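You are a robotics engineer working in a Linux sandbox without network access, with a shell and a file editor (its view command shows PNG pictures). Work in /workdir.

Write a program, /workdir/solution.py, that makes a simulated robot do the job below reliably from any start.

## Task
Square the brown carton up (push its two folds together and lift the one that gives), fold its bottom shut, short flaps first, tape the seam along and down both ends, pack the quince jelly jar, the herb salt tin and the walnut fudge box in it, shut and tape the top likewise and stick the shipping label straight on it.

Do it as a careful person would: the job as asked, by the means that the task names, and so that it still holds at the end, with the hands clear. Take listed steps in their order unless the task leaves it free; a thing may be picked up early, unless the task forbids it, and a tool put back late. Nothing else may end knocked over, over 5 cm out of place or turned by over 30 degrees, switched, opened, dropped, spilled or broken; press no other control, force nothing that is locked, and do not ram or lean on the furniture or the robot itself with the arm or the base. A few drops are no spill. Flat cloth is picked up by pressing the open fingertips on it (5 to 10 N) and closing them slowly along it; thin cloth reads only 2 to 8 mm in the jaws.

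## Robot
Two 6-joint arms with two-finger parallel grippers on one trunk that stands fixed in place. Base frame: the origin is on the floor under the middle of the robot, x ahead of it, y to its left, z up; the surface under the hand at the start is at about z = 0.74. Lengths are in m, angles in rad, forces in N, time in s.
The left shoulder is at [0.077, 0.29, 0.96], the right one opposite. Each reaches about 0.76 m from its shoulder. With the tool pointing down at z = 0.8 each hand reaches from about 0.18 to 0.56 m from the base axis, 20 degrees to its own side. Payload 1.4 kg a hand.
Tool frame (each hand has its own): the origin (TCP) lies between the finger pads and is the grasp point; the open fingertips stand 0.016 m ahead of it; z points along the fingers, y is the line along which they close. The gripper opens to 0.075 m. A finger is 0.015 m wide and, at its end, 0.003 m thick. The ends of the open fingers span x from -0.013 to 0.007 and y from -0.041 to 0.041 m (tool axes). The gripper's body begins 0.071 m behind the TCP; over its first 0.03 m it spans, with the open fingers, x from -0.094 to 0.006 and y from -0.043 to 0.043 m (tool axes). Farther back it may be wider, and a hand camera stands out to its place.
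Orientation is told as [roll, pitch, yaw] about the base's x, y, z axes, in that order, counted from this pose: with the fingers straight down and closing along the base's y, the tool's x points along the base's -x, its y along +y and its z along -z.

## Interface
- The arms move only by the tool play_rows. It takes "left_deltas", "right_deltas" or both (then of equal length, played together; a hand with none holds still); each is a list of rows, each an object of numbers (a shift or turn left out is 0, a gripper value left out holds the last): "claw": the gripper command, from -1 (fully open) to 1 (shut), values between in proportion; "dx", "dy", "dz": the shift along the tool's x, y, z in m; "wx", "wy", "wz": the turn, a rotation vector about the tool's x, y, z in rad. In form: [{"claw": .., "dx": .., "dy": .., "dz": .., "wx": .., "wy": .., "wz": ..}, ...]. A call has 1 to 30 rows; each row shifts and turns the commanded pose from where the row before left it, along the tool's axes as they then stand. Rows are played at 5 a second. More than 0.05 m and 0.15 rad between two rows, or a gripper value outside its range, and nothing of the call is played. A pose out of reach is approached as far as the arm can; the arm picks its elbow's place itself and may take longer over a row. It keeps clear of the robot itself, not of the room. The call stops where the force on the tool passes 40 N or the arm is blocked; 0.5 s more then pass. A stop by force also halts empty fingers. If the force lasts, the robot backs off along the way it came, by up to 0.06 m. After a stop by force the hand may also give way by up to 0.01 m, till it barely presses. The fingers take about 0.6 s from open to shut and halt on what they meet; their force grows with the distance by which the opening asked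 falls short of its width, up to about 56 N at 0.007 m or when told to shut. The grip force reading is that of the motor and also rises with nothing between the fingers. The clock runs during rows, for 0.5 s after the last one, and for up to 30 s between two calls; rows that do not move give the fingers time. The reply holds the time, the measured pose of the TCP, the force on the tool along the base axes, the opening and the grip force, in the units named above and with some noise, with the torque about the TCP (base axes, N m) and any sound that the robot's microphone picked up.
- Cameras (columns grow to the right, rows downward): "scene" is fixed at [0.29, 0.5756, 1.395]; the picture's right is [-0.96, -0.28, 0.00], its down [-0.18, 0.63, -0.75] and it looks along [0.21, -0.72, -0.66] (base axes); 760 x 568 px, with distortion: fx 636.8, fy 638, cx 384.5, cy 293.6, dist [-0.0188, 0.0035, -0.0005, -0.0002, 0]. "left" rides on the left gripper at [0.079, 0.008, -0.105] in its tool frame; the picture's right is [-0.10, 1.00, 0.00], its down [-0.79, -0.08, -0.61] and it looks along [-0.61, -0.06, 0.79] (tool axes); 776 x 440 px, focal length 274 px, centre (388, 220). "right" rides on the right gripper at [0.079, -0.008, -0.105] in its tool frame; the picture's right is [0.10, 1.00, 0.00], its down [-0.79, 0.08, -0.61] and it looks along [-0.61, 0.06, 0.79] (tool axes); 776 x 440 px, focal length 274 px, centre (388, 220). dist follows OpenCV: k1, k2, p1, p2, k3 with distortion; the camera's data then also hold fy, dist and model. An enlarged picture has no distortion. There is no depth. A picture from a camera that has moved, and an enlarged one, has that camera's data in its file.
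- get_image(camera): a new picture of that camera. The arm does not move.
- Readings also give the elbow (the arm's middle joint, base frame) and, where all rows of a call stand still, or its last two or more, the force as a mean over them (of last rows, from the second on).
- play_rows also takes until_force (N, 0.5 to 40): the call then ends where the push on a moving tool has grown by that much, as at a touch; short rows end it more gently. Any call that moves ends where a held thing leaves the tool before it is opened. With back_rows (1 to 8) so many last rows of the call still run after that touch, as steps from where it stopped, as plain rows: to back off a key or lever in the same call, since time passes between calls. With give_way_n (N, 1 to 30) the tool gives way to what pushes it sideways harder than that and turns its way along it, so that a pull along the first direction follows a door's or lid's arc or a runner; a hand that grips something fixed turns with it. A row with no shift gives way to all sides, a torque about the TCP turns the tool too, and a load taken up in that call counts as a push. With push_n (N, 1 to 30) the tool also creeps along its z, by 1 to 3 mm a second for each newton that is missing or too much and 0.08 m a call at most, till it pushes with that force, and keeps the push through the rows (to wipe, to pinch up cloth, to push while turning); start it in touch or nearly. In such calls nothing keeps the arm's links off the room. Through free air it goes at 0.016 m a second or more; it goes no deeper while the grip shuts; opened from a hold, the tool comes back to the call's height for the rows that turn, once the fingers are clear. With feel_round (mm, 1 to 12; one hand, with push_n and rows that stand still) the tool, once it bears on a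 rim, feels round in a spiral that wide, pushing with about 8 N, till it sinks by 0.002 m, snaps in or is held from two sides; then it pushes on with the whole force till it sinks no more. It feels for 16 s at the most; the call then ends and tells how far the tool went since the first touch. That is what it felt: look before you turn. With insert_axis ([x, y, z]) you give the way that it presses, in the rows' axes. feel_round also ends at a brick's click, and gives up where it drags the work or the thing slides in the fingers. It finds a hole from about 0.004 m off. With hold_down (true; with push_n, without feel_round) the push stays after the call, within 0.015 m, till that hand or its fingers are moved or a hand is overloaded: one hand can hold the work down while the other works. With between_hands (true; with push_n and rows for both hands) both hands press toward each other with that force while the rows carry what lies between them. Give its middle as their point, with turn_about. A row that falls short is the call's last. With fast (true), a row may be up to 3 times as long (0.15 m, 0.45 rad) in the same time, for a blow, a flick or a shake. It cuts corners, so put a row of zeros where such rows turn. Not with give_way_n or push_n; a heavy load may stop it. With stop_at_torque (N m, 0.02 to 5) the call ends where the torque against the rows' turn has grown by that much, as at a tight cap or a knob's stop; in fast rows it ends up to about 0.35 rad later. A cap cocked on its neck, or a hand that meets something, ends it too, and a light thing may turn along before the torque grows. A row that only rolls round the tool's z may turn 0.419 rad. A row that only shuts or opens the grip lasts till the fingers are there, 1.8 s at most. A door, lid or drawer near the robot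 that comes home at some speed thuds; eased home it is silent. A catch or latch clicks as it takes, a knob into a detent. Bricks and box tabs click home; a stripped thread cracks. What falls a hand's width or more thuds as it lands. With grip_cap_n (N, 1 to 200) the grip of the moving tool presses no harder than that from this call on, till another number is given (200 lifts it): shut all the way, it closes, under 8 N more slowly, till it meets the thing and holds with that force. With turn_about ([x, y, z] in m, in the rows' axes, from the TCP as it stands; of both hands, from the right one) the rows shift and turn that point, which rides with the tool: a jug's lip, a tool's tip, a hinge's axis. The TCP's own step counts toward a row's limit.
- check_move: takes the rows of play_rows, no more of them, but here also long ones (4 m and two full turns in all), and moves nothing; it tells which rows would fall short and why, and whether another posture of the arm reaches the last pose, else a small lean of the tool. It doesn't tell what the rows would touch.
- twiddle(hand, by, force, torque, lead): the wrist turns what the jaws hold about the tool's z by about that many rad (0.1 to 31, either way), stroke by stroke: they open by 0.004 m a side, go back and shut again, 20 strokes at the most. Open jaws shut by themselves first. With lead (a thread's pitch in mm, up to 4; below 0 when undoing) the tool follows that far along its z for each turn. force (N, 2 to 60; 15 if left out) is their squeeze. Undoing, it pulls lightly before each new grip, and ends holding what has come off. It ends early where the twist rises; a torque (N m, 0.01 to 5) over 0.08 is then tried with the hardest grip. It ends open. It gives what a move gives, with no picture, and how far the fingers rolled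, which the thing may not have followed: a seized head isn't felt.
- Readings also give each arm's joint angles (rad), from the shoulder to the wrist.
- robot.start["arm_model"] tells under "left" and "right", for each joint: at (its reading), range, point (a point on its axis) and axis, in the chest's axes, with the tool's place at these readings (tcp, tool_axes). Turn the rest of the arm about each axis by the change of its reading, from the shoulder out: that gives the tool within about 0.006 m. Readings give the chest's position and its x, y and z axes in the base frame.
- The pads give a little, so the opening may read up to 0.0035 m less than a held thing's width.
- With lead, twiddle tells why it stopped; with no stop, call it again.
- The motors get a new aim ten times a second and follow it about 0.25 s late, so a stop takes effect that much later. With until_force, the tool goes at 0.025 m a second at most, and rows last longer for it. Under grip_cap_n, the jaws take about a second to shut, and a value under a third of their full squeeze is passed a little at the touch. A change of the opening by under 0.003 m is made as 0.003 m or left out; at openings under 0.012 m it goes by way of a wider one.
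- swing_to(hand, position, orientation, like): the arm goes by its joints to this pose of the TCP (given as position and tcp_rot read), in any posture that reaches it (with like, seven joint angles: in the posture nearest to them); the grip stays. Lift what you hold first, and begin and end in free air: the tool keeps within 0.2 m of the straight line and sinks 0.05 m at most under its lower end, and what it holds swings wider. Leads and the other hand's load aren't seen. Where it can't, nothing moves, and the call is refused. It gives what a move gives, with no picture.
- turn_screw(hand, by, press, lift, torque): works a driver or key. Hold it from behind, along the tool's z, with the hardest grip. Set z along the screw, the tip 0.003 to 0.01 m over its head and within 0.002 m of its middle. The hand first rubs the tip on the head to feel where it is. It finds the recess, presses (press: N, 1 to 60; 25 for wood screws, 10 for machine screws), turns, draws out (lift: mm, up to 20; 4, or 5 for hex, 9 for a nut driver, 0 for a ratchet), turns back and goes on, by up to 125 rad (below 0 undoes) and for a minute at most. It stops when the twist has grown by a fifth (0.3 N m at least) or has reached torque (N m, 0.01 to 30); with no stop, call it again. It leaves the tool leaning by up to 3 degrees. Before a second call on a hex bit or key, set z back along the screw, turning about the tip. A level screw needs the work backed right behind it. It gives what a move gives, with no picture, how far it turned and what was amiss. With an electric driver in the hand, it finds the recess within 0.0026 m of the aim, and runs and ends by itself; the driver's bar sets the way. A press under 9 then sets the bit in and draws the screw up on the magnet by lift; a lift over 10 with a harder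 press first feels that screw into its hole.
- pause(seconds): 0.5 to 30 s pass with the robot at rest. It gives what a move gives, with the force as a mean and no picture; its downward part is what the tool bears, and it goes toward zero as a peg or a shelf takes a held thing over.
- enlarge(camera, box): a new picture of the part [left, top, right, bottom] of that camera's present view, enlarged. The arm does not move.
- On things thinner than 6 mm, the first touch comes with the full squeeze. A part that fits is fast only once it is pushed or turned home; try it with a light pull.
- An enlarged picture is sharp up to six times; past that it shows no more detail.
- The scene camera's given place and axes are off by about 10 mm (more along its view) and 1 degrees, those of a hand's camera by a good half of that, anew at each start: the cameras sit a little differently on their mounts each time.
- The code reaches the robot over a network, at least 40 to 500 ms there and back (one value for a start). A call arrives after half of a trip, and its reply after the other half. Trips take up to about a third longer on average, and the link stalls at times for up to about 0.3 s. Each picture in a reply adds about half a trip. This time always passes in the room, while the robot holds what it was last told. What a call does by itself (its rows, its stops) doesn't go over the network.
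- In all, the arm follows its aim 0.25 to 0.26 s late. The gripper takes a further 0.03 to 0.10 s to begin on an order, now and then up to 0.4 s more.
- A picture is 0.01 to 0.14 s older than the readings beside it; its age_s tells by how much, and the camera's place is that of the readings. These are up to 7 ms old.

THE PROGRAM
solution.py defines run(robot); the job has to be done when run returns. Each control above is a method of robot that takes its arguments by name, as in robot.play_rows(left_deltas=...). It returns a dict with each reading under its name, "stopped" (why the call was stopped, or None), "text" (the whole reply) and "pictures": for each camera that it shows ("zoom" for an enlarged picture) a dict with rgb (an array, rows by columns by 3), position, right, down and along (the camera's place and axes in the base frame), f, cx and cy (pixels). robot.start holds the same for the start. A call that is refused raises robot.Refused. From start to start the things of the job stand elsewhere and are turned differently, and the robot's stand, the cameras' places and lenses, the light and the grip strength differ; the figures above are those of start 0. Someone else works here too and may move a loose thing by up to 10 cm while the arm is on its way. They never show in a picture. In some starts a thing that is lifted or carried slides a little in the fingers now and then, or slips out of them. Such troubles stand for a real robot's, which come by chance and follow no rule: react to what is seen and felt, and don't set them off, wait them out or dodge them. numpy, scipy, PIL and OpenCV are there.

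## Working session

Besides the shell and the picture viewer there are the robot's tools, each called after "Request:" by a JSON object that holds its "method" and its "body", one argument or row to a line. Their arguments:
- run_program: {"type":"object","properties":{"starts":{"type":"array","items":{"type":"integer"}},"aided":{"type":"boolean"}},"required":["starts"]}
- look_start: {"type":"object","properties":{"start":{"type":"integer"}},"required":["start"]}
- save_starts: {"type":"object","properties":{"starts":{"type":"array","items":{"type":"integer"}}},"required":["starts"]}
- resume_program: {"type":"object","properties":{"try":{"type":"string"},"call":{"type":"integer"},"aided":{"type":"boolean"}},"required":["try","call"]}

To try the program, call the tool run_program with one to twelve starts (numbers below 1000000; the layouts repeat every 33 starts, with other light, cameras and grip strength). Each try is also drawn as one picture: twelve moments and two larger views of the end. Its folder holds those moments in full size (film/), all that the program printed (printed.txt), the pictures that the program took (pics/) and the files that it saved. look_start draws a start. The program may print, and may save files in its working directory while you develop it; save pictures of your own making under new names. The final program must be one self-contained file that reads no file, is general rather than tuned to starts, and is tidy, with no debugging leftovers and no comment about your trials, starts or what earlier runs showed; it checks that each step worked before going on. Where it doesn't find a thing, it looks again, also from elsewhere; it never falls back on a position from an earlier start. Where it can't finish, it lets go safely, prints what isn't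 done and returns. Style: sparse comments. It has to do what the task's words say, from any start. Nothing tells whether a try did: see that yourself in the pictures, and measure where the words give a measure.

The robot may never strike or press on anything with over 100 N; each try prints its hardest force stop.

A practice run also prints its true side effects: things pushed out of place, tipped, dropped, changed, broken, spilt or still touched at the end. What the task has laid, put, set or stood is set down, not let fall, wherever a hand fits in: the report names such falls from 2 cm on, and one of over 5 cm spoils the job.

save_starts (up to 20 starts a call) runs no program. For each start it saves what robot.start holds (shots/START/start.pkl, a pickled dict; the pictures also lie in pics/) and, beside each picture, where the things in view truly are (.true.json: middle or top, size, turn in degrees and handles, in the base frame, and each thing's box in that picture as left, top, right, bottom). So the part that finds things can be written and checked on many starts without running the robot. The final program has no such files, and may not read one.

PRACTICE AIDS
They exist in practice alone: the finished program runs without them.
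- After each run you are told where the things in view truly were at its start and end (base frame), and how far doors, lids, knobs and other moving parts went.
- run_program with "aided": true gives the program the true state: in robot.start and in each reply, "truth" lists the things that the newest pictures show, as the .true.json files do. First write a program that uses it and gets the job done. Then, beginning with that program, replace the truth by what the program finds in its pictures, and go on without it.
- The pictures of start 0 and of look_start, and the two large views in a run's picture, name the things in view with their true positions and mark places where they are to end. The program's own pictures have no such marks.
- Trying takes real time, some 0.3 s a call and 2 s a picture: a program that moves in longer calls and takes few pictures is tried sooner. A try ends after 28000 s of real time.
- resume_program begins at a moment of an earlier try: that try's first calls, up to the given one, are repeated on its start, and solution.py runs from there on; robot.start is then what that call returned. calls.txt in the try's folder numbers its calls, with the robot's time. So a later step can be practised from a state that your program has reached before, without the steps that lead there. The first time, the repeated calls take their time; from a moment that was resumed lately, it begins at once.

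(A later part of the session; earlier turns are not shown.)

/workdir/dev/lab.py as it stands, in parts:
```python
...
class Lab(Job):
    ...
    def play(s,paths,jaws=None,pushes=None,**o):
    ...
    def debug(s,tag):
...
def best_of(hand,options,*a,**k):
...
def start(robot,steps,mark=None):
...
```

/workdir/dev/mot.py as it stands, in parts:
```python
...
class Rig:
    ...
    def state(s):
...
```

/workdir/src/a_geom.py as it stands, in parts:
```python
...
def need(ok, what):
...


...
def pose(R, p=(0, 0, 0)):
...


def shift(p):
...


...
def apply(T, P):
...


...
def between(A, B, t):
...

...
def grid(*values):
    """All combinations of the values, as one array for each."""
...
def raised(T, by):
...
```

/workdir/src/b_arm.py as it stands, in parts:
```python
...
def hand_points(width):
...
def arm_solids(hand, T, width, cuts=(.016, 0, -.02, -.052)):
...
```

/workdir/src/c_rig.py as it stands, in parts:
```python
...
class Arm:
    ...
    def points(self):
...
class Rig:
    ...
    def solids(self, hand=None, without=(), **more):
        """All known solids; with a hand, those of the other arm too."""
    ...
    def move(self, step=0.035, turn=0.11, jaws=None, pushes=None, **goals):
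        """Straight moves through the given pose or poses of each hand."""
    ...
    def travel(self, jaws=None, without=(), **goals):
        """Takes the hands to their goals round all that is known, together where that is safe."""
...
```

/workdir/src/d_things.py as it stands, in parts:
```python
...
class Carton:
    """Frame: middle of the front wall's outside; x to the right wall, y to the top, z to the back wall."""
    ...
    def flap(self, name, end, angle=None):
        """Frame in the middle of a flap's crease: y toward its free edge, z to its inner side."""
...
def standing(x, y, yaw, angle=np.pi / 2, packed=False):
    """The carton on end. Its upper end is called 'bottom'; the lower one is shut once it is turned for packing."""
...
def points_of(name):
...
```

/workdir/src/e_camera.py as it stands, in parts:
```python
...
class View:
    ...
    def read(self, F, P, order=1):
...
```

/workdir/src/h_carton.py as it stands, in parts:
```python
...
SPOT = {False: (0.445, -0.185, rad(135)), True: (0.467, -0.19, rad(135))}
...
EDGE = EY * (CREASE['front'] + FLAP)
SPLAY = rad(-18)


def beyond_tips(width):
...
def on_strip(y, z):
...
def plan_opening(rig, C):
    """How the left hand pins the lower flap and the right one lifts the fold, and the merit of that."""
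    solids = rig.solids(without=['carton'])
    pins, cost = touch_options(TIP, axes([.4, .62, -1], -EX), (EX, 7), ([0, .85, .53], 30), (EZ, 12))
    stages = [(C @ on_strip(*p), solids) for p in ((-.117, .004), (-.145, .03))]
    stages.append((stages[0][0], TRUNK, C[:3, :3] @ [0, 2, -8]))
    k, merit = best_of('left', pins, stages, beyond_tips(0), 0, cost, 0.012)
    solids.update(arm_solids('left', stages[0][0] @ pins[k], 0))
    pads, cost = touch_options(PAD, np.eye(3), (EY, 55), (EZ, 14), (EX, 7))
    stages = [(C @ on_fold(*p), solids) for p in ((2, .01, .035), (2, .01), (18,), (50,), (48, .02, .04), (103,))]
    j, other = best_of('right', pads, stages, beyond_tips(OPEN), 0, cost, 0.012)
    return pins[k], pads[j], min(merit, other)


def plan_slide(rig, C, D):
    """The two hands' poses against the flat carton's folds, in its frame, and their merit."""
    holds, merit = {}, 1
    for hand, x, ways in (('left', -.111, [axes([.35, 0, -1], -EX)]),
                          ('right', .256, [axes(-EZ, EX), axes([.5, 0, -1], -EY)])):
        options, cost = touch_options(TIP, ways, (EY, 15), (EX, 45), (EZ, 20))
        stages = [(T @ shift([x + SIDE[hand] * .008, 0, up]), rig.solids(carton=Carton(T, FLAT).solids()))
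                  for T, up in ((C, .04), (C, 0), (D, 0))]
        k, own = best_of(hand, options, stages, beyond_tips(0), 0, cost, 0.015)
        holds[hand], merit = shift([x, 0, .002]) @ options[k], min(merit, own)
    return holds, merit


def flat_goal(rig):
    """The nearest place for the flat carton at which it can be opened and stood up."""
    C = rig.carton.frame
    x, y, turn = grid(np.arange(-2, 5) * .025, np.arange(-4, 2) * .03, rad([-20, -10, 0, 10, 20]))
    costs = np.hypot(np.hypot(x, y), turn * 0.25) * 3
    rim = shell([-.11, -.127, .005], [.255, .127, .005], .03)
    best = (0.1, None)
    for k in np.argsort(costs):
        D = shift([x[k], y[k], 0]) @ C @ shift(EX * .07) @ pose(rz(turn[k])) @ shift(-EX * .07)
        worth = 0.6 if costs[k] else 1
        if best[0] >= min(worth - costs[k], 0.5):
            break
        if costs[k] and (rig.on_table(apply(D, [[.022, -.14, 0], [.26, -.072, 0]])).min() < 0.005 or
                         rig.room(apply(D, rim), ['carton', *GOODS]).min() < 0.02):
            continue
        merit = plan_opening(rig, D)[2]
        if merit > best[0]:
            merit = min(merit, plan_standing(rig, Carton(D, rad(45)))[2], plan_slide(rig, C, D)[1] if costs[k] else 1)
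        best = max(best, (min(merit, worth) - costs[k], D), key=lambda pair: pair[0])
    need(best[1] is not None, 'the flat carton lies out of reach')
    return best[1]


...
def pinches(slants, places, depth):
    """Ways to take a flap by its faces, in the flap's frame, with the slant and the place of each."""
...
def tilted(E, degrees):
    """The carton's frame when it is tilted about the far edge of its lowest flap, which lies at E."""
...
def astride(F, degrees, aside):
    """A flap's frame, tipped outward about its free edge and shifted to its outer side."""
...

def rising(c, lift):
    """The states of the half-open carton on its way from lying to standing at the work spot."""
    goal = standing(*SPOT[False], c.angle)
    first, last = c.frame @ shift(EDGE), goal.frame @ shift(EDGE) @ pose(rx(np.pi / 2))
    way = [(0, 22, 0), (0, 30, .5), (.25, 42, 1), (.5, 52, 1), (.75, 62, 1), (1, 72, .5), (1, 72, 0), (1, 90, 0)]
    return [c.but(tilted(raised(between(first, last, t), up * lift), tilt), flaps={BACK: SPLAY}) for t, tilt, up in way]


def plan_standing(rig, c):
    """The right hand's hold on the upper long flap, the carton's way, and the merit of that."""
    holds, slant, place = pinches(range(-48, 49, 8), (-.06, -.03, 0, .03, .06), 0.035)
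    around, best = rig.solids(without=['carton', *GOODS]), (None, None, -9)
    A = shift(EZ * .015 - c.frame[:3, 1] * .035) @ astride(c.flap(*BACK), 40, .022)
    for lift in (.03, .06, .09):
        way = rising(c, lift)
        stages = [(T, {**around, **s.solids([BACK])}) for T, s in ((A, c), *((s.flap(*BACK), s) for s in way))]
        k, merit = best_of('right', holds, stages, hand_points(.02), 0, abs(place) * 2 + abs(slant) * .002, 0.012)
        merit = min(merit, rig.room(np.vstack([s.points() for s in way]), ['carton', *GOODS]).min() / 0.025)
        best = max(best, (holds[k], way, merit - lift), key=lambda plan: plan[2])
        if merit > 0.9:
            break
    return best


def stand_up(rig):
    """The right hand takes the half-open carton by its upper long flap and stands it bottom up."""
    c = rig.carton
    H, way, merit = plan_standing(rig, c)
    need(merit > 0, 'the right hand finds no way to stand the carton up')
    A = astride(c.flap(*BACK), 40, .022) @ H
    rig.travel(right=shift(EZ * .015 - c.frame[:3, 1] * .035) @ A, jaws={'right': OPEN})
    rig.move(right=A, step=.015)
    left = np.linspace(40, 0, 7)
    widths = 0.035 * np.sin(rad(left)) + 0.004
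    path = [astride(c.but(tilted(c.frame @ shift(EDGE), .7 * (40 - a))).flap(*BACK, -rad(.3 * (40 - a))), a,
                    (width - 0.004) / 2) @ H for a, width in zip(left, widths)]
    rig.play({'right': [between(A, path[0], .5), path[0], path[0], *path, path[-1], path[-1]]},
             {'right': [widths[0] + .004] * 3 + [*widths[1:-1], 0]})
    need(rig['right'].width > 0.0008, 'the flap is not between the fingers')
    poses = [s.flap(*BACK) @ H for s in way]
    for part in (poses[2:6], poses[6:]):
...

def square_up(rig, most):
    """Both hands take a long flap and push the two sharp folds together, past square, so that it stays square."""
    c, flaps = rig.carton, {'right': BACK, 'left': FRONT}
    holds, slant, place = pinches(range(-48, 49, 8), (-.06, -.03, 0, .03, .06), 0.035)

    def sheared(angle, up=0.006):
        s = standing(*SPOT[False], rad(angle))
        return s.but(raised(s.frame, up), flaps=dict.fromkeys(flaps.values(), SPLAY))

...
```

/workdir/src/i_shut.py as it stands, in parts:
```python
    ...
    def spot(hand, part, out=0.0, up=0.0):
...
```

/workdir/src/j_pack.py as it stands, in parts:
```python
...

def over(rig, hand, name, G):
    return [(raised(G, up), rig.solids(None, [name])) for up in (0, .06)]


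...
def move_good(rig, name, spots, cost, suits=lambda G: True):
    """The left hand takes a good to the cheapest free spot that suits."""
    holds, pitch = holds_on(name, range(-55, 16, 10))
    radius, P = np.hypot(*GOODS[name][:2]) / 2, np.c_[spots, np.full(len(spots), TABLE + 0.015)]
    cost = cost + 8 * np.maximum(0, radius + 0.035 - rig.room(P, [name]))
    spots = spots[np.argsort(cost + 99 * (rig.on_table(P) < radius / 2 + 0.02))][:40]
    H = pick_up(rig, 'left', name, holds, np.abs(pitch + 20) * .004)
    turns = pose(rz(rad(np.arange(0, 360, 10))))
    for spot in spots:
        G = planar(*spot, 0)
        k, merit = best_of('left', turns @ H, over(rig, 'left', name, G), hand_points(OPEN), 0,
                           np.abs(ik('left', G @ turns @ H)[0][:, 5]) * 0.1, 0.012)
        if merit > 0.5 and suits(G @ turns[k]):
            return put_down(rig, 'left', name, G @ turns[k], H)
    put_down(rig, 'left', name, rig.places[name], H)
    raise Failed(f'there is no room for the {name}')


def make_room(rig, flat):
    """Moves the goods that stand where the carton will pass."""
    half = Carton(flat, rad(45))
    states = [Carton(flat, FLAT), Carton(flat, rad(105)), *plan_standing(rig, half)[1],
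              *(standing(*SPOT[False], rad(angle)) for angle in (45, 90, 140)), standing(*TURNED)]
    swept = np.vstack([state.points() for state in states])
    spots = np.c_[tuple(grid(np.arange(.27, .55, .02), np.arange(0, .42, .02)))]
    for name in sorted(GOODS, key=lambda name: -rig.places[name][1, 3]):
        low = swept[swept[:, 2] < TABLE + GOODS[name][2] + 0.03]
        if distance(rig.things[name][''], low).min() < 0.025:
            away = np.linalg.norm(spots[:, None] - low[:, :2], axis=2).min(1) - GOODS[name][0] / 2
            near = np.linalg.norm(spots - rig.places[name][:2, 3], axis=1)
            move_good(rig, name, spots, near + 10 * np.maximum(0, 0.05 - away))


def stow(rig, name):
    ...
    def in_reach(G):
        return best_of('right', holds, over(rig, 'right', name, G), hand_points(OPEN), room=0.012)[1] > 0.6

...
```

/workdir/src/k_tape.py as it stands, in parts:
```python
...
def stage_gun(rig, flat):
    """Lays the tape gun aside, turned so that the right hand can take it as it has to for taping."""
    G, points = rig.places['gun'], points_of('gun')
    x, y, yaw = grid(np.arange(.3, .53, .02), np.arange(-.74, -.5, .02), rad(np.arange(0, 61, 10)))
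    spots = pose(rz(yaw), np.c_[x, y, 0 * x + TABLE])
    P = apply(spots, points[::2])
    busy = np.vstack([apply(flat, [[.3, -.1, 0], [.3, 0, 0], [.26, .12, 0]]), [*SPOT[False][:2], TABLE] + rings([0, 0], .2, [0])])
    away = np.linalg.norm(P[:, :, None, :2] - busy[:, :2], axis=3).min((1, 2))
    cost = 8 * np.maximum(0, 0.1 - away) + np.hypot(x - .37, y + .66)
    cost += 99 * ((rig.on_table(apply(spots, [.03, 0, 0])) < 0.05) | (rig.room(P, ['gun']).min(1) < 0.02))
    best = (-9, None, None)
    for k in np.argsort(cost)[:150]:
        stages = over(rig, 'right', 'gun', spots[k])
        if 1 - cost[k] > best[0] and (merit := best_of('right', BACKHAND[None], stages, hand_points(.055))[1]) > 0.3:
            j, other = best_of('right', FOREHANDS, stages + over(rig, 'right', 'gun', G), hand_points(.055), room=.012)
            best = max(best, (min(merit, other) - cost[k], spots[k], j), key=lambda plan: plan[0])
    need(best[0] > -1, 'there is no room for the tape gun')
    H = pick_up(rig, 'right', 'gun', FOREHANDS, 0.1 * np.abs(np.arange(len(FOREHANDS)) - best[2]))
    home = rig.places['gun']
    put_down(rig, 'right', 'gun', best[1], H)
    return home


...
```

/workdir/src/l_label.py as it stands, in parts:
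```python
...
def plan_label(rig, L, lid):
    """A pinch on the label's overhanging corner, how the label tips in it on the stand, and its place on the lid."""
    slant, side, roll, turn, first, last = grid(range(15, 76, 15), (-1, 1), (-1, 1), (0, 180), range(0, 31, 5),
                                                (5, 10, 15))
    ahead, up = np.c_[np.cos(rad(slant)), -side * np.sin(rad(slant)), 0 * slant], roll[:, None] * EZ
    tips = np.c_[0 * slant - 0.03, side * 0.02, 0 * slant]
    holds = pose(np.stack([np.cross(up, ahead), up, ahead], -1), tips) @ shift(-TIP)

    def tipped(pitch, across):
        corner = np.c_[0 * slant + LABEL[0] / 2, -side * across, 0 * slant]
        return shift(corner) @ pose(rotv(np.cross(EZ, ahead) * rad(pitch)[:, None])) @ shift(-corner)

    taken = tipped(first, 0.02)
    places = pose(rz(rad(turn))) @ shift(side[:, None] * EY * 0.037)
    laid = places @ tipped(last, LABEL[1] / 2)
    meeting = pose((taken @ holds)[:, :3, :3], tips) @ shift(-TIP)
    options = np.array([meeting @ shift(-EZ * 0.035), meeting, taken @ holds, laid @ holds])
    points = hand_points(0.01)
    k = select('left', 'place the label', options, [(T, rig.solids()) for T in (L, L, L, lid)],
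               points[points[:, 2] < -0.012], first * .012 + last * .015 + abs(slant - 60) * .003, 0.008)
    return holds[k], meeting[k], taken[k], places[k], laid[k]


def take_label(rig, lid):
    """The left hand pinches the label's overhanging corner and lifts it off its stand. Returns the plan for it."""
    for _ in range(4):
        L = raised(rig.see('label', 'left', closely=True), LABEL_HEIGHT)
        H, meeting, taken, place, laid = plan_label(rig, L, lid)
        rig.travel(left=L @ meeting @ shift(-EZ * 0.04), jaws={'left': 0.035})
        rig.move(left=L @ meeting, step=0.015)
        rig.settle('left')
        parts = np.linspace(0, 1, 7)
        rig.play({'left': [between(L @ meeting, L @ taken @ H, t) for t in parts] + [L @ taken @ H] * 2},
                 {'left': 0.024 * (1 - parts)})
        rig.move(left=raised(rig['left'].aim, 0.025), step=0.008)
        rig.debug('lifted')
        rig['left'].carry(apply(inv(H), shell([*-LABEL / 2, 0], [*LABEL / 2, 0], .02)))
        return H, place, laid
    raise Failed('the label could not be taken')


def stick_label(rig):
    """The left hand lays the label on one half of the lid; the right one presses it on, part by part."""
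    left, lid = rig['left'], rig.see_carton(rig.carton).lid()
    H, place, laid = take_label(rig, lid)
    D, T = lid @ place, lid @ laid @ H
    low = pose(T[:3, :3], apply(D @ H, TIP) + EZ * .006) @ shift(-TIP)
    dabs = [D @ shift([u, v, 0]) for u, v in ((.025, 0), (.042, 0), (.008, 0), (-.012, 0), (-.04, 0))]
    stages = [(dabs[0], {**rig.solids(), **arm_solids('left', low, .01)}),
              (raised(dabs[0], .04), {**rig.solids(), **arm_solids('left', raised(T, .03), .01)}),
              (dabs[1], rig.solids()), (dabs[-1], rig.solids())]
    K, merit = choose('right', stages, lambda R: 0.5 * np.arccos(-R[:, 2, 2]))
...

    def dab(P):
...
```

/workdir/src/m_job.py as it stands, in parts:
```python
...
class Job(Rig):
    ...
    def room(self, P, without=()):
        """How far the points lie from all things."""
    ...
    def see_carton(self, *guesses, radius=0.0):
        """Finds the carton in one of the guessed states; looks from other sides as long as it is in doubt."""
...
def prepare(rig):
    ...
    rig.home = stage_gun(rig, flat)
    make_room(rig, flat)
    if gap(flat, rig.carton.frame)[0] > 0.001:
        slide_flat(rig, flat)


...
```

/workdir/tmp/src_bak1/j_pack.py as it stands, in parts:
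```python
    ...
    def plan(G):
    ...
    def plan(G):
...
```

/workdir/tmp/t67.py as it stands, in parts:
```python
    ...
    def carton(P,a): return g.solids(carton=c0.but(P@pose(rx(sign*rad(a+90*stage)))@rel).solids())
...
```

```bash
cd /workdir; python - <<'E'
s=open('/workdir/src/h_carton.py').read()
s=s.replace("SPLAY = rad(-18)\n","SPLAY = rad(-18)\nMOVABLE = ('carton', 'gun', *GOODS)\n")
s=s.replace("    solids = rig.solids(without=['carton'])\n    pins","    solids = rig.solids(without=MOVABLE)\n    pins")
s=s.replace("rig.solids(carton=Carton(T, FLAT).solids()))","rig.solids(without=MOVABLE, flat=Carton(T, FLAT).solids()))")
s=s.replace("rig.room(apply(D, rim), ['carton', *GOODS])","rig.room(apply(D, rim), MOVABLE)")
s=s.replace("plan_standing(rig, Carton(D, rad(45)))[2]","plan_standing(rig, Carton(D, rad(45)))[0]")
a=s.index("def rising"); b=s.index("def square_up")
s=s[:a]+'''def rising(c, lift):
    """The states of the half-open carton on its way from lying to standing at the work spot."""
    goal = standing(*SPOT[False], c.angle)
    first, last = c.frame @ shift(EDGE), goal.frame @ shift(EDGE) @ pose(rx(np.pi / 2))
    way = [(0, 34, 0), (.05, 38, .6), (.25, 45, 1), (.5, 52, 1), (.75, 62, 1), (1, 72, .5), (1, 72, 0), (1, 90, 0)]
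    return [c.but(tilted(raised(between(first, last, t), up * lift), tilt), flaps={BACK: SPLAY}) for t, tilt, up in way]


def before_flap(c, pitch):
    return shift(EZ * .015 - c.frame[:3, 1] * .035) @ astride(c.flap(*BACK), pitch, .022)


def plan_standing(rig, c):
    """The merit of the right hand's best hold on the upper long flap, that hold, its pitch, and the carton's way."""
    holds, slant, place = pinches(range(-56, 57, 8), (-.06, -.03, 0, .03, .06), 0.035)
    around, best = rig.solids(without=MOVABLE), (-9, None, None, None)
    for lift, pitch in zip(*grid((.03, .06, .09), (40, 52))):
        way, extra = rising(c, lift), lift + 0.005 * pitch - 0.23
        stages = [(T, {**around, **s.solids([BACK])})
                  for T, s in ((before_flap(c, pitch), c), *((s.flap(*BACK), s) for s in way))]
        k, merit = best_of('right', holds, stages, hand_points(.02), 0, abs(place) * 2 + abs(slant) * .002, 0.012)
        merit = min(merit, rig.room(np.vstack([s.points() for s in way]), MOVABLE).min() / 0.025)
        best = max(best, (merit - extra, holds[k], pitch, way), key=lambda plan: plan[0])
        if merit > 0.7:
            break
    return best


def stand_up(rig):
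    """The right hand takes the half-open carton by its upper long flap and stands it bottom up."""
    c = rig.carton
    merit, H, pitch, way = plan_standing(rig, c)
    need(merit > 0, 'the right hand finds no way to stand the carton up')
    A = astride(c.flap(*BACK), pitch, .022) @ H
    rig.travel(right=before_flap(c, pitch) @ H, jaws={'right': OPEN})
    rig.move(right=A, step=.015)
    skews = np.linspace(pitch, 0, 7)
    widths = 0.035 * np.sin(rad(skews)) + 0.004
    path = [astride(c.but(tilted(c.frame @ shift(EDGE), .7 * (pitch - skew))).flap(*BACK, -rad(.3 * (pitch - skew))),
                    skew, (width - 0.004) / 2) @ H for skew, width in zip(skews, widths)]
    rig.play({'right': [between(A, path[0], .5), path[0], path[0], *path, path[-1], path[-1]]},
             {'right': [widths[0] + .004] * 3 + [*widths[1:-1], 0]})
    need(rig['right'].width > 0.0008, 'the flap is not between the fingers')
    poses = [s.flap(*BACK) @ H for s in way]
    for part in (poses[1:6], poses[6:]):
        rig.move(right=part, step=.022)
    rig.debug('stood')
    rig.play({'right': [poses[-1]] * 3}, {'right': 0.05})
    rig.move(right=raised(poses[-1], 0.012) @ shift(-EZ * 0.06))
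    return rig.see_carton(way[-1].but(flaps={BACK: rad(-8)}))


'''+s[b:]
s=s.replace("if best[0] >= min(worth - costs[k], 0.5):","if best[0] >= min(worth - costs[k], 0.35):")
open('/workdir/src/h_carton.py','w').write(s)
s=open('/workdir/src/j_pack.py').read()
s=s.replace("*plan_standing(rig, half)[1],","*plan_standing(rig, half)[3],")
s=s.replace("""    swept = np.vstack([state.points() for state in states])
""","""    hand = [flat @ on_strip(-.145, 0) @ plan_opening(rig, flat)[0]]
    if sliding:
        hand += [T @ shift(-EX * .01) @ plan_slide(rig, rig.carton.frame, flat)[0]['left'] for T in (rig.carton.frame, flat)]
    swept = np.vstack([*(state.points() for state in states), *apply(np.array(hand), hand_points(0))])
""").replace("def make_room(rig, flat):","def make_room(rig, flat, sliding):").replace("where the carton will pass","where the carton or the left hand will pass")
open('/workdir/src/j_pack.py','w').write(s)
s=open('/workdir/src/m_job.py').read()
s=s.replace("""    make_room(rig, flat)
    if gap(flat, rig.carton.frame)[0] > 0.001:""","""    sliding = sum(gap(flat, rig.carton.frame)) > 0.001
    make_room(rig, flat, sliding)
    if sliding:""")
open('/workdir/src/m_job.py','w').write(s)
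E
time SKIP="low l square,low l fold,low r fold,low l bend,gun[ 360 -660]30" python tmp/dall.py "range(11)"
```

```text
0 (14s,662s): gun[ 380 -660]30; box[310 -20]; jar[390   0]; tin[390   0]; CLOSE stick_label 73 {'l:slab': -4}
1 (14s,656s): box[310 -20]; jar[310 -20]; tin[310 -20]
2 (15s,661s): box[310 -20]; jar[310 -20]; tin[310 -20]
3 (15s,656s): box[310 -40]; jar[310 -20]; tin[310 -20]
4 (15s,703s): gun[ 360 -700]0; jar[550 100]; box[370 180]; slide[12  1]-10; low r take the gun: m=0.42; box[370   0]; jar[370 -20]; tin[370 -20]
5 (21s,696s): gun[ 400 -660]10; jar[430 260]; slide[23  7]-20; box[310 -20]; jar[410  20]; tin[410  20]
6 (14s,672s): gun[ 360 -640]30; jar[430 320]; box[350   0]; jar[350 -20]; tin[350 -20]
7 (14s,670s): jar[450  60]; CLOSE open_up 141 {'l:slab': 2}; box[310 -20]; jar[310 -20]; tin[310 -20]
8 (14s,675s): gun[ 360 -620]40; jar[370 340]; box[330 -20]; jar[310 -20]; tin[310 -20]; CLOSE stick_label 73 {'l:slab': -4}
9 (13s,655s): box[370   0]; jar[350 -20]; tin[350 -20]
10 (16s,662s): jar[330 220]; slide[37 -3]-10; jar[310 -20]; tin[310 -20]
11 (17s,684s): jar[450 120]; slide[11 35]-10; box[310 -20]; jar[310 -20]; tin[310 -20]
12 (14s,630s): jar[330 -20]; tin[330 -20]
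13 (14s,655s): box[310 -20]; jar[310 -20]; tin[310 -20]
14 (14s,677s): jar[410 260]; box[330 -20]; jar[310 -20]; tin[310 -20]
15 (13s,698s): box[370 180]; jar[550 240]; box[330 -20]; jar[310 -20]; tin[310 -20]
16 (13s,650s): box[370  60]; jar[350 -20]; tin[350 -20]
17 (13s,691s): jar[550 220]; slide[ 0 30]0; box[370   0]; jar[350 -20]; tin[350 -20]
18 (15s,696s): gun[ 360 -660]10; jar[330 180]; slide[25 30]0; box[310 -20]; jar[310 -20]; tin[310 -20]; CLOSE stick_label 73 {'l:slab': -12}; CLOSE travel 227 {'l:right arm 3': 1, 'l:right arm 4': 0, 'l:right arm 6': 0, 'l:right arm 8': 0}
19 (13s,665s): box[350   0]; jar[330 -20]; tin[330 -20]; CLOSE stick_label 73 {'l:slab': -4}
20 (13s,655s): box[310 -20]; jar[310 -20]; tin[310 -20]
21 (14s,679s): gun[ 360 -640]30; jar[410 200]; box[330 -20]; jar[310 -20]; tin[310 -20]
22 (16s,689s): jar[550 220]; slide[11  5]-10; box[390  20]; jar[370 -20]; tin[370 -20]
23 (14s,684s): jar[510 260]; box[310 -20]; jar[370 -20]; tin[370 -20]
24 (1s,0s): low r take the gun: m=0.00; FAILED 1 the right hand finds no way to take the gun
25 (14s,678s): jar[530 260]; box[350   0]; jar[350 -20]; tin[350 -20]
26 (13s,684s): jar[530 300]; box[310 -20]; jar[310 -20]; tin[310 -20]
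27 (13s,661s): gun[ 360 -640]30; box[370   0]; jar[350 -20]; tin[350 -20]; CLOSE stick_label 73 {'l:slab': -12}; CLOSE travel 227 {'l:right arm 3': 1, 'l:right arm 4': 0, 'l:right arm 6': 0, 'l:right arm 8': 0}
28 (15s,693s): gun[ 380 -660]30; jar[550 220]; slide[12  3]-10; box[310 -20]; jar[390   0]; tin[390   0]
29 (14s,660s): CLOSE travel 227 {'l:jar ': 0}; CLOSE put_down 48 {'l:jar ': 0}; box[350  80]; CLOSE pick_up 33 {'r:jar ': 0}; CLOSE travel 227 {'r:jar ': 0}; jar[330 -20]; tin[330 -20]; CLOSE stick_label 73 {'l:slab': -4}
30 (14s,669s): slide[ 0 30]0; box[330 -20]; jar[330 -20]; tin[330 -20]
31 (13s,647s): box[350 -40]; jar[350 -20]; tin[350 -20]
32 (12s,675s): gun[ 380 -660]30; box[390  80]; box[390  60]; jar[390   0]; tin[390   0]
real	3m51.420s
user	7m28.176s
sys	0m2.248s
```

```bash
cd /workdir; python - <<'E'
s=open('/workdir/src/l_label.py').read()
s=s.replace("""    options = np.array([meeting @ shift(-EZ * 0.035), meeting, taken @ holds, laid @ holds])
""","""    low = pose((laid @ holds)[:, :3, :3], apply(places @ holds, TIP) + EZ * 0.006) @ shift(-TIP)
    options = np.array([meeting @ shift(-EZ * 0.04), meeting, taken @ holds, laid @ holds, low @ shift(-EZ * 0.04)])
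""").replace("(L, L, L, lid)]","(L, L, L, lid, lid)]").replace("places[k], laid[k]\n","places[k], laid[k], low[k]\n")
s=s.replace("H, meeting, taken, place, laid = plan_label","H, meeting, taken, place, laid, low = plan_label").replace("return H, place, laid\n","return H, lid @ place, lid @ laid @ H, lid @ low\n")
s=s.replace("""    H, place, laid = take_label(rig, lid)
    D, T = lid @ place, lid @ laid @ H
    low = pose(T[:3, :3], apply(D @ H, TIP) + EZ * .006) @ shift(-TIP)
""","""    H, D, T, low = take_label(rig, lid)
""").replace("    stages = [(dabs[0], {**rig.solids(), **arm_solids('left', low, .01)}),","    stages = [*((dabs[0], {**rig.solids(), **arm_solids('left', low @ shift(-EZ * back), .01)}) for back in (0, .04)),")
open('/workdir/src/l_label.py','w').write(s)
s=open('/workdir/src/j_pack.py').read()
s=s.replace("""        k, merit = best_of('left', turns @ H, over(rig, 'left', name, G), hand_points(OPEN), 0,
                           np.abs(ik('left', G @ turns @ H)[0][:, 5]) * 0.1, 0.012)
""","""        crowded = rig.room(apply(G @ turns, points_of(name)), [name]).min(1) < 0.015
        k, merit = best_of('left', turns @ H, over(rig, name, G), hand_points(OPEN), 0,
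                           np.abs(ik('left', G @ turns @ H)[0][:, 5]) * 0.1 + crowded, 0.012)
""").replace("if merit > 0.5 and suits","if merit > 0.5 and not crowded[k] and suits").replace("def over(rig, hand, name, G)","def over(rig, name, G)").replace("over(rig, hand, name","over(rig, name").replace("over(rig, 'right', name","over(rig, name")
open('/workdir/src/j_pack.py','w').write(s)
s=open('/workdir/src/k_tape.py').read()
s=s.replace("over(rig, 'right', 'gun'","over(rig, 'gun'")
open('/workdir/src/k_tape.py','w').write(s)
E
SKIP="low l square,low l fold,low r fold,low l bend,gun[ 360 -660]30" python tmp/dall.py "range(11)" 3 18 29 0
```

```text
3 (13s,656s): box[310 -40]; jar[310 -20]; tin[310 -20]
18 (15s,686s): gun[ 360 -660]10; jar[330 180]; slide[25 30]0; box[310 -20]; jar[310 -20]; tin[310 -20]
29 (7s,293s): box[318 101]; FAILED 6 there is no room for the box
0 (13s,655s): gun[ 380 -660]30; box[310 -20]; jar[390   0]; tin[390   0]
```

Request:
{"method": "run_program", "body": {
  "starts": [3],
  "aided": true
}}

```text
start 3: the program ran to its end; ended at 1388 s after 694 calls; force stops 0; side effects: none; picture: runs/075_start3/film.png
truly, at the start (base frame, m): brown carton middle [0.445, -0.167, 0.742], turned -90.0 degrees; quince jelly jar middle [0.446, 0.01, 0.777], turned -90.0 degrees; brown carton inside top [0.398, -0.167, 0.816], turned -90.0 degrees; herb salt tin middle [0.446, 0.11, 0.77], turned -90.0 degrees; walnut fudge box middle [0.317, 0.093, 0.758], turned 64.0 degrees; shipping label middle [0.559, 0.05, 0.815], turned -90.0 degrees; brown carton left bottom flap middle [0.359, -0.135, 0.748], turned to 0.0 degrees (shut 90.0, open 0.0); brown carton front bottom flap middle [0.355, -0.167, 0.742], turned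 to 0.0 degrees (shut 90.0, open 0.0); brown carton left wall middle [0.445, -0.135, 0.748], turned to 2.0 degrees (shut 90.0, open 0.0); brown carton back bottom flap middle [0.355, -0.312, 0.751], turned to 0.0 degrees (shut 90.0, open 0.0); brown carton right bottom flap middle [0.359, -0.345, 0.744], turned to -0.0 degrees (shut 90.0, open 0.0); brown carton back wall middle [0.445, -0.312, 0.751], turned to 178.0 degrees (shut 90.0, open 0.0); brown carton left top flap middle [0.532, -0.135, 0.748], turned to 0.0 degrees (shut 90.0, open 0.0); brown carton front top flap middle [0.536, -0.167, 0.742], turned to 0.0 degrees (shut 90.0, open 0.0); brown carton right wall middle [0.445, -0.345, 0.744], turned to 2.0 degrees (shut 90.0, open 0.0); label stand middle [0.589, 0.05, 0.777], turned -90.0 degrees
truly, at the end (base frame, m): brown carton middle [0.411, -0.229, 0.795], turned 134.0 degrees; shipping label middle [0.497, -0.15, 0.85], turned -136.0 degrees; brown carton front top flap middle [0.437, -0.203, 0.848], turned to 90.2 degrees (shut 90.0, open 0.0); brown carton left top flap middle [0.511, -0.227, 0.844], turned to 90.0 degrees (shut 90.0, open 0.0); brown carton right top flap middle [0.414, -0.126, 0.844], turned to 90.0 degrees (shut 90.0, open 0.0); brown carton back top flap middle [0.489, -0.149, 0.848], turned to 90.3 degrees (shut 90.0, open 0.0); brown carton left wall middle [0.538, -0.252, 0.795], turned to 88.8 degrees (shut 90.0, open 0.0); brown carton right wall middle [0.388, -0.1, 0.795], turned to 88.8 degrees (shut 90.0, open 0.0); brown carton front bottom flap middle [0.437, -0.203, 0.742], turned to 90.0 degrees (shut 90.0, open 0.0); brown carton back wall middle [0.515, -0.123, 0.795], turned to 91.2 degrees (shut 90.0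, open 0.0); red tape gun middle [0.459, -0.543, 0.769], turned 1.0 degrees; label stand middle [0.588, 0.049, 0.777], turned -90.0 degrees
truly, parts that move: brown carton left bottom flap turns from 90 (shut) to 0 (open) degrees: 0 at the start, -0.4 to 132 on the way, 89.7 at the end; brown carton front bottom flap turns from 90 (shut) to 0 (open) degrees: 0 at the start, -16.2 to 90.3 on the way, 90 at the end; brown carton left wall turns from 90 (shut) to 0 (open) degrees: 2 at the start, 2 to 135 on the way, 88.8 at the end; brown carton back bottom flap turns from 90 (shut) to 0 (open) degrees: 0 at the start, -18.3 to 90.3 on the way, 90 at the end; brown carton right bottom flap turns from 90 (shut) to 0 (open) degrees: -0 at the start, -0 to 133.9 on the way, 89.7 at the end; brown carton back wall turns from 90 (shut) to 0 (open) degrees: 178 at the start, 45 to 178 on the way, 91.2 at the end; brown carton left top flap turns from 90 (shut) to 0 (open) degrees: 0 at the start, -1.4 to 138.4 on the way, 90 at the end; brown carton front top flap turns from 90 (shut) to 0 (open) degrees: 0 at the start, -3.3 to 90.3 on the way, 90.2 at the end
26s] (rolled) [ 465 -188  795] yaw=133 up=-1.00 wall=91.2 bb=80 fb=45 lb=89 rb=89 l:[83 25  3] e=[ 5  2 -4] r:[-13 152 172] e=[ 1  5 -2]
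[579 1152s] let_spring [ 465 -187  795] yaw=134 up=-1.00 wall=91.2 bb=45 fb=45 lb=87 rb=87 | err=[ 1.5 -0.1  0. ] rot=[-0. -0. -0.] wall+0.1  slr:0.40/2.4 slrr:0.52/1.9 slrrl:0.51/1.7 slrrlr:0.50/1.5 
MARK s7 call 579
[593 1178s] hold_shut [ 465 -187  795] yaw=134 up=-1.00 wall=91.2 bb=90 fb=90 lb=90 rb=90 | err=[ 1.3 -0.4  0. ] rot=[-0.  -0.  -0.3] wall+0.3  slr:0.35/3.1 slrr:0.48/2.2 slrr:0.48/2.2 slrrr:0.53/1.8 
[594 1178s] (shut) [ 465 -187  795] yaw=134 up=-1.00 wall=91.2 bb=90 fb=90 lb=90 rb=90 l:[40 -1  2] e=[1 0 2] r:[-12 151 172] e=[ 1  2 -2]
  low r take the gun: m=0.52 z=[ 0.29  0.18 -0.94]
[596 1184s] pick_up gun at [ 358 -667] moved [ 0 -2] err [-0.1 -1.2] 0.2 tilt 0 1
[606 1202s] (ready) [ 465 -187  795] yaw=134 up=-1.00 wall=91.2 bb=90 fb=90 lb=90 rb=90 l:[41 -2 -2] e=[ 2 -1 -2] r:[-150    0  -60] e=[1 0 0]
  TEXT 607 heard: rip, snap, rip
  TEXT 608 heard: rip, rip
  TEXT 609 heard: rip
[610 1218s] (half) [ 465 -187  795] yaw=134 up=-1.00 wall=91.2 bb=90 fb=90 lb=90 rb=90 l:[41 -2 -2] e=[ 2 -1 -2] r:[-59   1  13] e=[2 2 1]
  low l hold_aside: m=0.66 z=[-0.22 -0.9  -0.37]
  TEXT 616 heard: rip, rip, rip
  TEXT 617 heard: rip
[618 1242s] (down) [ 465 -187  795] yaw=134 up=-1.00 wall=91.2 bb=90 fb=90 lb=90 rb=90 l:[ 63 -64   2] e=[ 5 -3  2] r:[118  15 -70] e=[-1 16 -8]
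  TEXT 619 heard: snap, rip, snap
[620 1247s] (cut) [ 465 -187  795] yaw=134 up=-1.00 wall=91.2 bb=90 fb=90 lb=90 rb=90 l:[ 63 -64   2] e=[ 5 -3  2] r:[148   4 -66] e=[ 4  5 -4]
[630 1270s] put_down gun at [ 360 -670] moved [ 2 -5] err [0.9 0.6] 0.9 tilt 0 1
MARK s8 call 630
[641 1294s] stick_label [ 465 -187  795] yaw=134 up=-1.00 wall=91.2 bb=90 fb=90 lb=90 rb=90 | err=[ 0.2 -0.   0. ] rot=[-0.  -0.  -0.5] wall-0.2  sl:0.42/2.1 slr:0.48/2.0 slrl:0.57/1.8 slrlr:0.58/1.4 
[644 1301s] take_label label at [562  39] moved [-2  3] err [-0.2  0.7] -0.1 tilt 0 1
[651 1313s] (lifted) [ 465 -187  795] yaw=134 up=-1.00 wall=91.2 bb=90 fb=90 lb=90 rb=90 l:[ 129 -218    4] e=[ 2  2 -8] r:[-279  465  -28] e=[-2  6  6]
[655 1318s] (over) [ 465 -187  795] yaw=134 up=-1.00 wall=91.2 bb=90 fb=90 lb=90 rb=90 l:[ 27 -60  56] e=[-1 -5  2] r:[-280  466  -29] e=[-2  6  6]
MARK s9 call 680
[682 1368s] pick_up gun at [ 363 -669] moved [4 1] err [4.6 2.1] 0.5 tilt 0 1
[693 1384s] put_down gun at [ 463 -554] moved [-6 -3] err [ 4.1 -0.2] 1.0 tilt 0 1
MARK s10 call 694
```

View /workdir/runs/075_start3/film.png

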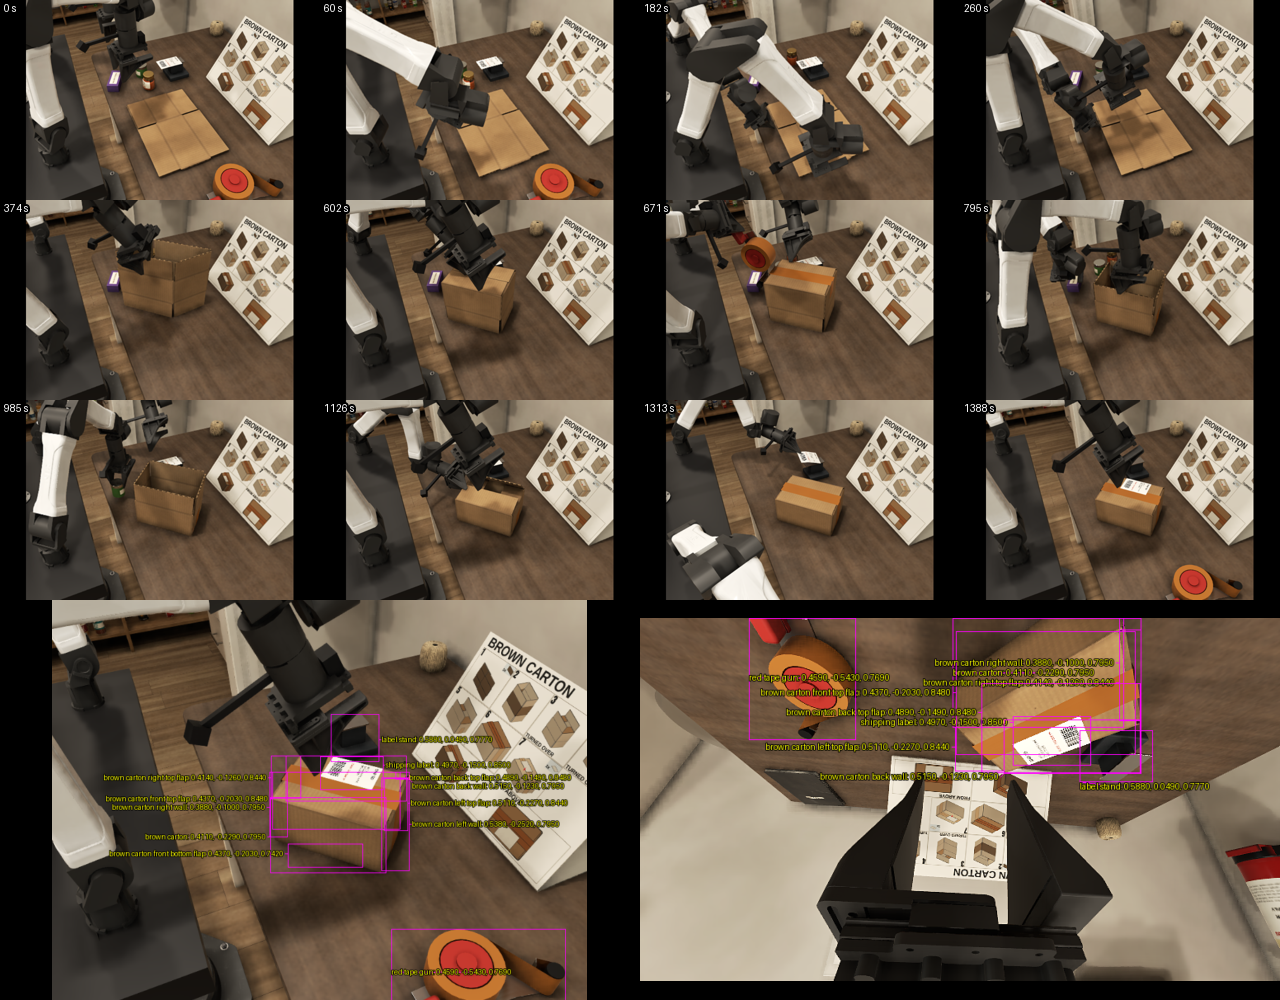

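```bash
cd /workdir
grep -v "^  low\|MARK" runs/075_start3/printed.txt | head -62 | sed 's/up=-1.00 //; s/\[ */[/g; s/  */ /g' | cut -c1-200
```

```text
 cal 0.43 0.27 [1. 2.1 -1.4 -0.6 1.7 0.6] [-0.7 0.7 0.6 -1.7 -1.5 -5.4] trunk [0 -6 3 -8 -19 0] flat [447 -177] -90.0
 found box [1 0] jar [1 -1] tin [1 0] gun [1 1] label [1 -2] table [256 -880] 0.0 1.26 2
[46 118s] pick_up gun at [468 -551] moved [4 -1] err [4.6 -0.4] 0.7 tilt 0 1
[57 134s] put_down gun at [357 -662] moved [-3 -2] err [4.7 2.3] 0.9 tilt 0 1
[59 141s] pick_up jar at [449 -1] moved [-1 0] err [-0.3 -0.9] -0.0 tilt 0 1
[71 165s] put_down jar at [531 167] moved [1 7] err [1.5 0.1] -0.0 tilt 0 1
[75 173s] open_up [447 -250 746] yaw=-90 up=0.00 wall=2.0 | err=[-1.6 0.1 -0.2] rot=[-0.1 0. 0.4] wall+0.0 slr:0.75/1.4 
[85 187s] (pin -0.0000 0.0034) [451 -252 746] yaw=-91 up=-0.00 wall=2.0 l:[20 -126 3] e=[-3 -1 0] r:[258 -85 40] e=[3 -11 0]
[90 197s] (opened) [454 -251 746] yaw=-91 up=0.00 wall=2.0 l:[21 -126 4] e=[-1 1 1] r:[74 -92 127] e=[-5 -12 -2]
[99 215s] open_up [454 -252 746] yaw=-90 up=0.00 wall=2.0 | err=[1.6 0.1 -0.2] rot=[-0.1 0. -0.1] wall+0.0 sr:0.58/1.9 srr:0.79/1.2 
[106 228s] open_up [454 -252 746] yaw=-91 up=-0.00 wall=2.0 | err=[-1.1 2. -0.2] rot=[-0.1 -0. 0.8] wall+0.0 slr:0.55/1.5 slrr:0.60/1.2 
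[116 241s] (pin -0.0003 0.0003) [458 -251 746] yaw=-92 up=0.00 wall=2.0 l:[20 -130 0] e=[-6 -5 -3] r:[262 -79 38] e=[3 -10 -2]
[124 251s] (pin -0.0003 0.0031) [460 -252 746] yaw=-92 up=-0.00 wall=2.0 l:[24 -129 3] e=[-1 -1 0] r:[262 -82 38] e=[4 -11 -2]
[129 260s] (opened) [461 -252 746] yaw=-92 up=0.00 wall=2.0 l:[25 -128 3] e=[1 0 0] r:[75 -92 128] e=[-5 -12 -1]
[138 278s] open_up [462 -253 746] yaw=-92 up=0.00 wall=2.0 | err=[1.2 0.2 -0.2] rot=[-0.1 0. 0.2] wall+0.0 sr:0.55/1.2 srr:0.77/1.2 
[145 291s] open_up [462 -253 746] yaw=-92 up=0.00 wall=2.0 | err=[1.1 1. -0.2] rot=[-0.1 0. 0.3] wall+0.0 slr:0.55/1.5 slrr:0.63/1.2 
[155 305s] (pin -0.0000 0.0033) [467 -255 746] yaw=-93 up=0.00 wall=2.0 l:[20 -126 3] e=[-2 -3 0] r:[261 -77 40] e=[5 -5 0]
[160 314s] (opened) [475 -161 815] yaw=-91 up=0.00 wall=102.8 rb=5 l:[21 -126 4] e=[-2 1 1] r:[81 -92 126] e=[-1 -10 -3]
[170 333s] open_up [497 -217 795] yaw=-107 up=-0.00 wall=45.1 | err=[-0.7 1.4 -0. ] rot=[0. -0.1 0.1] wall+0.1 slr:0.29/4.5 slrr:0.66/1.7 
[176 353s] (stood) [443 -164 878] yaw=137 up=-0.98 wall=48.1 bb=-6 l:[382 -308 5] e=[4 1 -2] r:[-17 60 52] e=[2 0 13]
[189 379s] stand_up [464 -126 866] yaw=136 wall=48.8 | err=[0.4 -0.1 0.2] rot=[-0. 0. 0.4] wall-0.0 sr:0.12/16.7 srr:0.41/3.6 srrl:0.46/2.7 srrlr:0.46/2.4 
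[195 391s] (sheared) [440 -185 870] yaw=138 wall=135.0 bb=-18 fb=-13 l:[84 -60 29] e=[-2 -8 -11] r:[-51 60 26] e=[13 6 -9]
[210 417s] square_up [438 -181 866] yaw=134 wall=85.2 bb=-7 fb=-5 | err=[0.4 0.2 0.2] rot=[0. -0. -0.7] wall+0.4 slr:0.43/2.8 slrr:0.44/2.6 slrrl:0.45/2.7 slrrlr:0.47/2.4 
[221 439s] (bent) [438 -182 866] yaw=134 wall=87.4 bb=-6 fb=-5 lb=132 rb=134 l:[64 0 -42] e=[-6 1 5] r:[-60 6 -39] e=[10 6 8]
[235 468s] fold_short_flaps [440 -182 866] yaw=134 wall=87.3 bb=-6 fb=-5 lb=78 rb=79 | err=[1. 1.2 0.1] rot=[-0. 0. -0.4] wall+0.7 slr:0.40/3.5 slrr:0.37/2.9 slrrl:0.42/2.2 slrrlr:0.44/2.0 
[245 484s] (held) [437 -182 867] yaw=134 wall=87.1 bb=-7 fb=-4 lb=119 rb=115 l:[74 -79 57] e=[-2 2 4] r:[0 45 -36] e=[3 14 -6]
[247 488s] (rolled) [439 -181 866] yaw=134 wall=87.1 bb=-7 fb=80 lb=119 rb=115 l:[75 -14 7] e=[-2 6 -1] r:[1 45 -37] e=[2 11 -7]
[264 525s] let_spring [440 -164 866] yaw=139 wall=87.8 bb=-7 fb=44 lb=88 rb=84 | err=[2.5 -2.9 0.2] rot=[-0. 0. -1.] wall-2.7 slr:0.44/2.5 slrr:0.50/2.2 slrrl:0.49/2.1 slrrlr:0.44/2.0 
[273 545s] (rolled) [439 -161 869] yaw=137 wall=89.4 bb=80 fb=40 lb=89 rb=89 l:[77 13 8] e=[-1 -9 1] r:[-45 151 97] e=[0 1 -2]
[288 573s] let_spring [433 -164 866] yaw=136 wall=88.4 bb=45 fb=40 lb=88 rb=88 | err=[3.4 0.4 0.2] rot=[0. -0. -0.1] wall-0.2 slr:0.54/2.4 slrr:0.50/2.0 slrrl:0.57/1.7 slrrlr:0.62/1.5 
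[302 602s] hold_shut [433 -164 866] yaw=136 wall=88.6 bb=90 fb=90 lb=90 rb=90 | err=[2.8 0.9 0.1] rot=[0. 0. 0.1] wall+0.3 lt-6 slr:0.34/2.8 slrr:0.44/2.6 slrr:0.44/2.6 slrrr:0.52/2.0 
[303 602s] (shut) [433 -164 866] yaw=136 wall=88.6 bb=90 fb=90 lb=90 rb=90 l:[42 -2 3] e=[5 0 3] r:[-46 147 99] e=[2 4 -4]
[305 608s] pick_up gun at [352 -665] moved [-5 -3] err [0.2 -0.9] 0.5 tilt 0 1
[315 626s] (ready) [433 -164 866] yaw=136 wall=88.5 bb=90 fb=90 lb=90 rb=90 l:[44 -3 -3] e=[6 0 -3] r:[-150 -3 -63] e=[2 0 -3]
 TEXT 316 heard: rip
 TEXT 317 heard: rip, rip
 TEXT 318 heard: rip
[319 641s] (half) [433 -164 866] yaw=136 wall=88.5 bb=90 fb=90 lb=90 rb=90 l:[44 -3 -3] e=[6 0 -3] r:[-57 -1 13] e=[5 2 1]
 TEXT 325 heard: rip, rip, rip
 TEXT 326 heard: rip, rip
[327 666s] (down) [433 -164 866] yaw=136 wall=88.5 bb=90 fb=90 lb=90 rb=90 l:[63 -64 1] e=[4 -1 1] r:[121 9 -70] e=[1 12 -8]
 TEXT 328 heard: snap
[329 671s] (cut) [440 -165 866] yaw=139 wall=88.5 bb=90 fb=90 lb=90 rb=90 l:[63 -64 1] e=[1 -2 1] r:[155 -2 -68] e=[5 5 -6]
[339 694s] put_down gun at [358 -665] moved [1 -3] err [0.1 1. ] 0.7 tilt 0 1
[346 706s] (turn 10) [432 -161 883] yaw=133 up=-0.99 wall=88.5 bb=90 fb=90 lb=90 rb=90 l:[112 -9 -79] e=[9 -8 -13] r:[-110 6 -73] e=[3 4 -9]
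[348 709s] (turn 36) [416 -176 864] yaw=118 up=-0.96 wall=91.5 l:[112 -4 -39] e=[7 -8 -10] r:[-112 -14 -31] e=[-1 3 -6]
[350 712s] (turn 65) [425 -175 846] yaw=106 up=-0.92 wall=91.5 l:[110 3 -39] e=[6 0 -11] r:[-113 -14 -31] e=[-1 8 -1]
[352 714s] (turn 90) [411 -176 795] yaw=104 wall=91.5 l:[111 1 -39] e=[10 -1 -8] r:[-113 -14 -34] e=[2 13 -3]
[367 749s] turn_over [412 -178 795] yaw=104 wall=91.5 | err=[2.9 -1.1 -0.2] rot=[-0. -0. 0.9] wall-0.8 slr:0.48/2.0 slrr:0.47/2.0 slrrl:0.49/1.8 slrrlr:0.54/1.5 
[389 790s] shift_carton [462 -189 795] yaw=136 wall=91.5 | err=[1.2 0.3 -0.2] rot=[-0. 0. -0.1] wall-0.9 slr:0.42/2.2 slrr:0.45/2.0 slrrl:0.51/1.9 slrrlr:0.51/1.5 
[391 795s] pick_up box at [320 82] moved [-1 -1] err [-0.4 -1. ] -0.3 tilt 0 1
[402 813s] put_down box at [309 -11] moved [-1 9] err [-1.3 -0.1] 0.2 tilt 0 1
[405 823s] pick_up box at [309 -12] moved [1 -1] err [-0.5 -1.2] 0.4 tilt 0 1
[415 840s] stow [462 -189 795] yaw=136 wall=91.5 | err=[3.3 -1.2 -0.3] rot=[0. -0. -3.9] wall-0.8 sl:0.65/3.1 sl:0.65/3.1 sll:0.40/2.7 sll:0.40/2.7 BAD
[425 862s] pick_up jar at [532 168] moved [0 1] err [1.8 1.4] -0.0 tilt 0 1
[436 882s] put_down jar at [310 -11] moved [0 9] err [-0.3 -0.4] -0.0 tilt 0 1
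[439 888s] pick_up jar at [310 -11] moved [1 0] err [0.4 0.1] -0.0 tilt 0 1
[449 904s] stow [462 -189 795] yaw=136 wall=91.5 | err=[6.5 -5.1 0. ] rot=[0. 0. -1.3] wall+0.5 bb+6 sl:0.52/2.2 sl:0.52/2.2 sll:0.49/2.1 sll:0.49/2.1 BAD
[469 942s] pick_up tin at [451 118] moved [0 18] err [2.4 0.2] -0.0 tilt 0 5
[480 964s] put_down tin at [312 -8] moved [2 12] err [-1.1 -0.6] 0.0 tilt 0 1
[483 973s] pick_up tin at [313 -9] moved [1 -1] err [0.3 -1.3] 0.0 tilt 0 1
[493 988s] stow [462 -189 795] yaw=136 wall=91.5 | err=[5.9 -5.4 0. ] rot=[-0. 0. -1.6] wall+0.6 sl:0.53/2.3 sl:0.53/2.3 sll:0.46/2.1 sll:0.46/2.1 BAD
```

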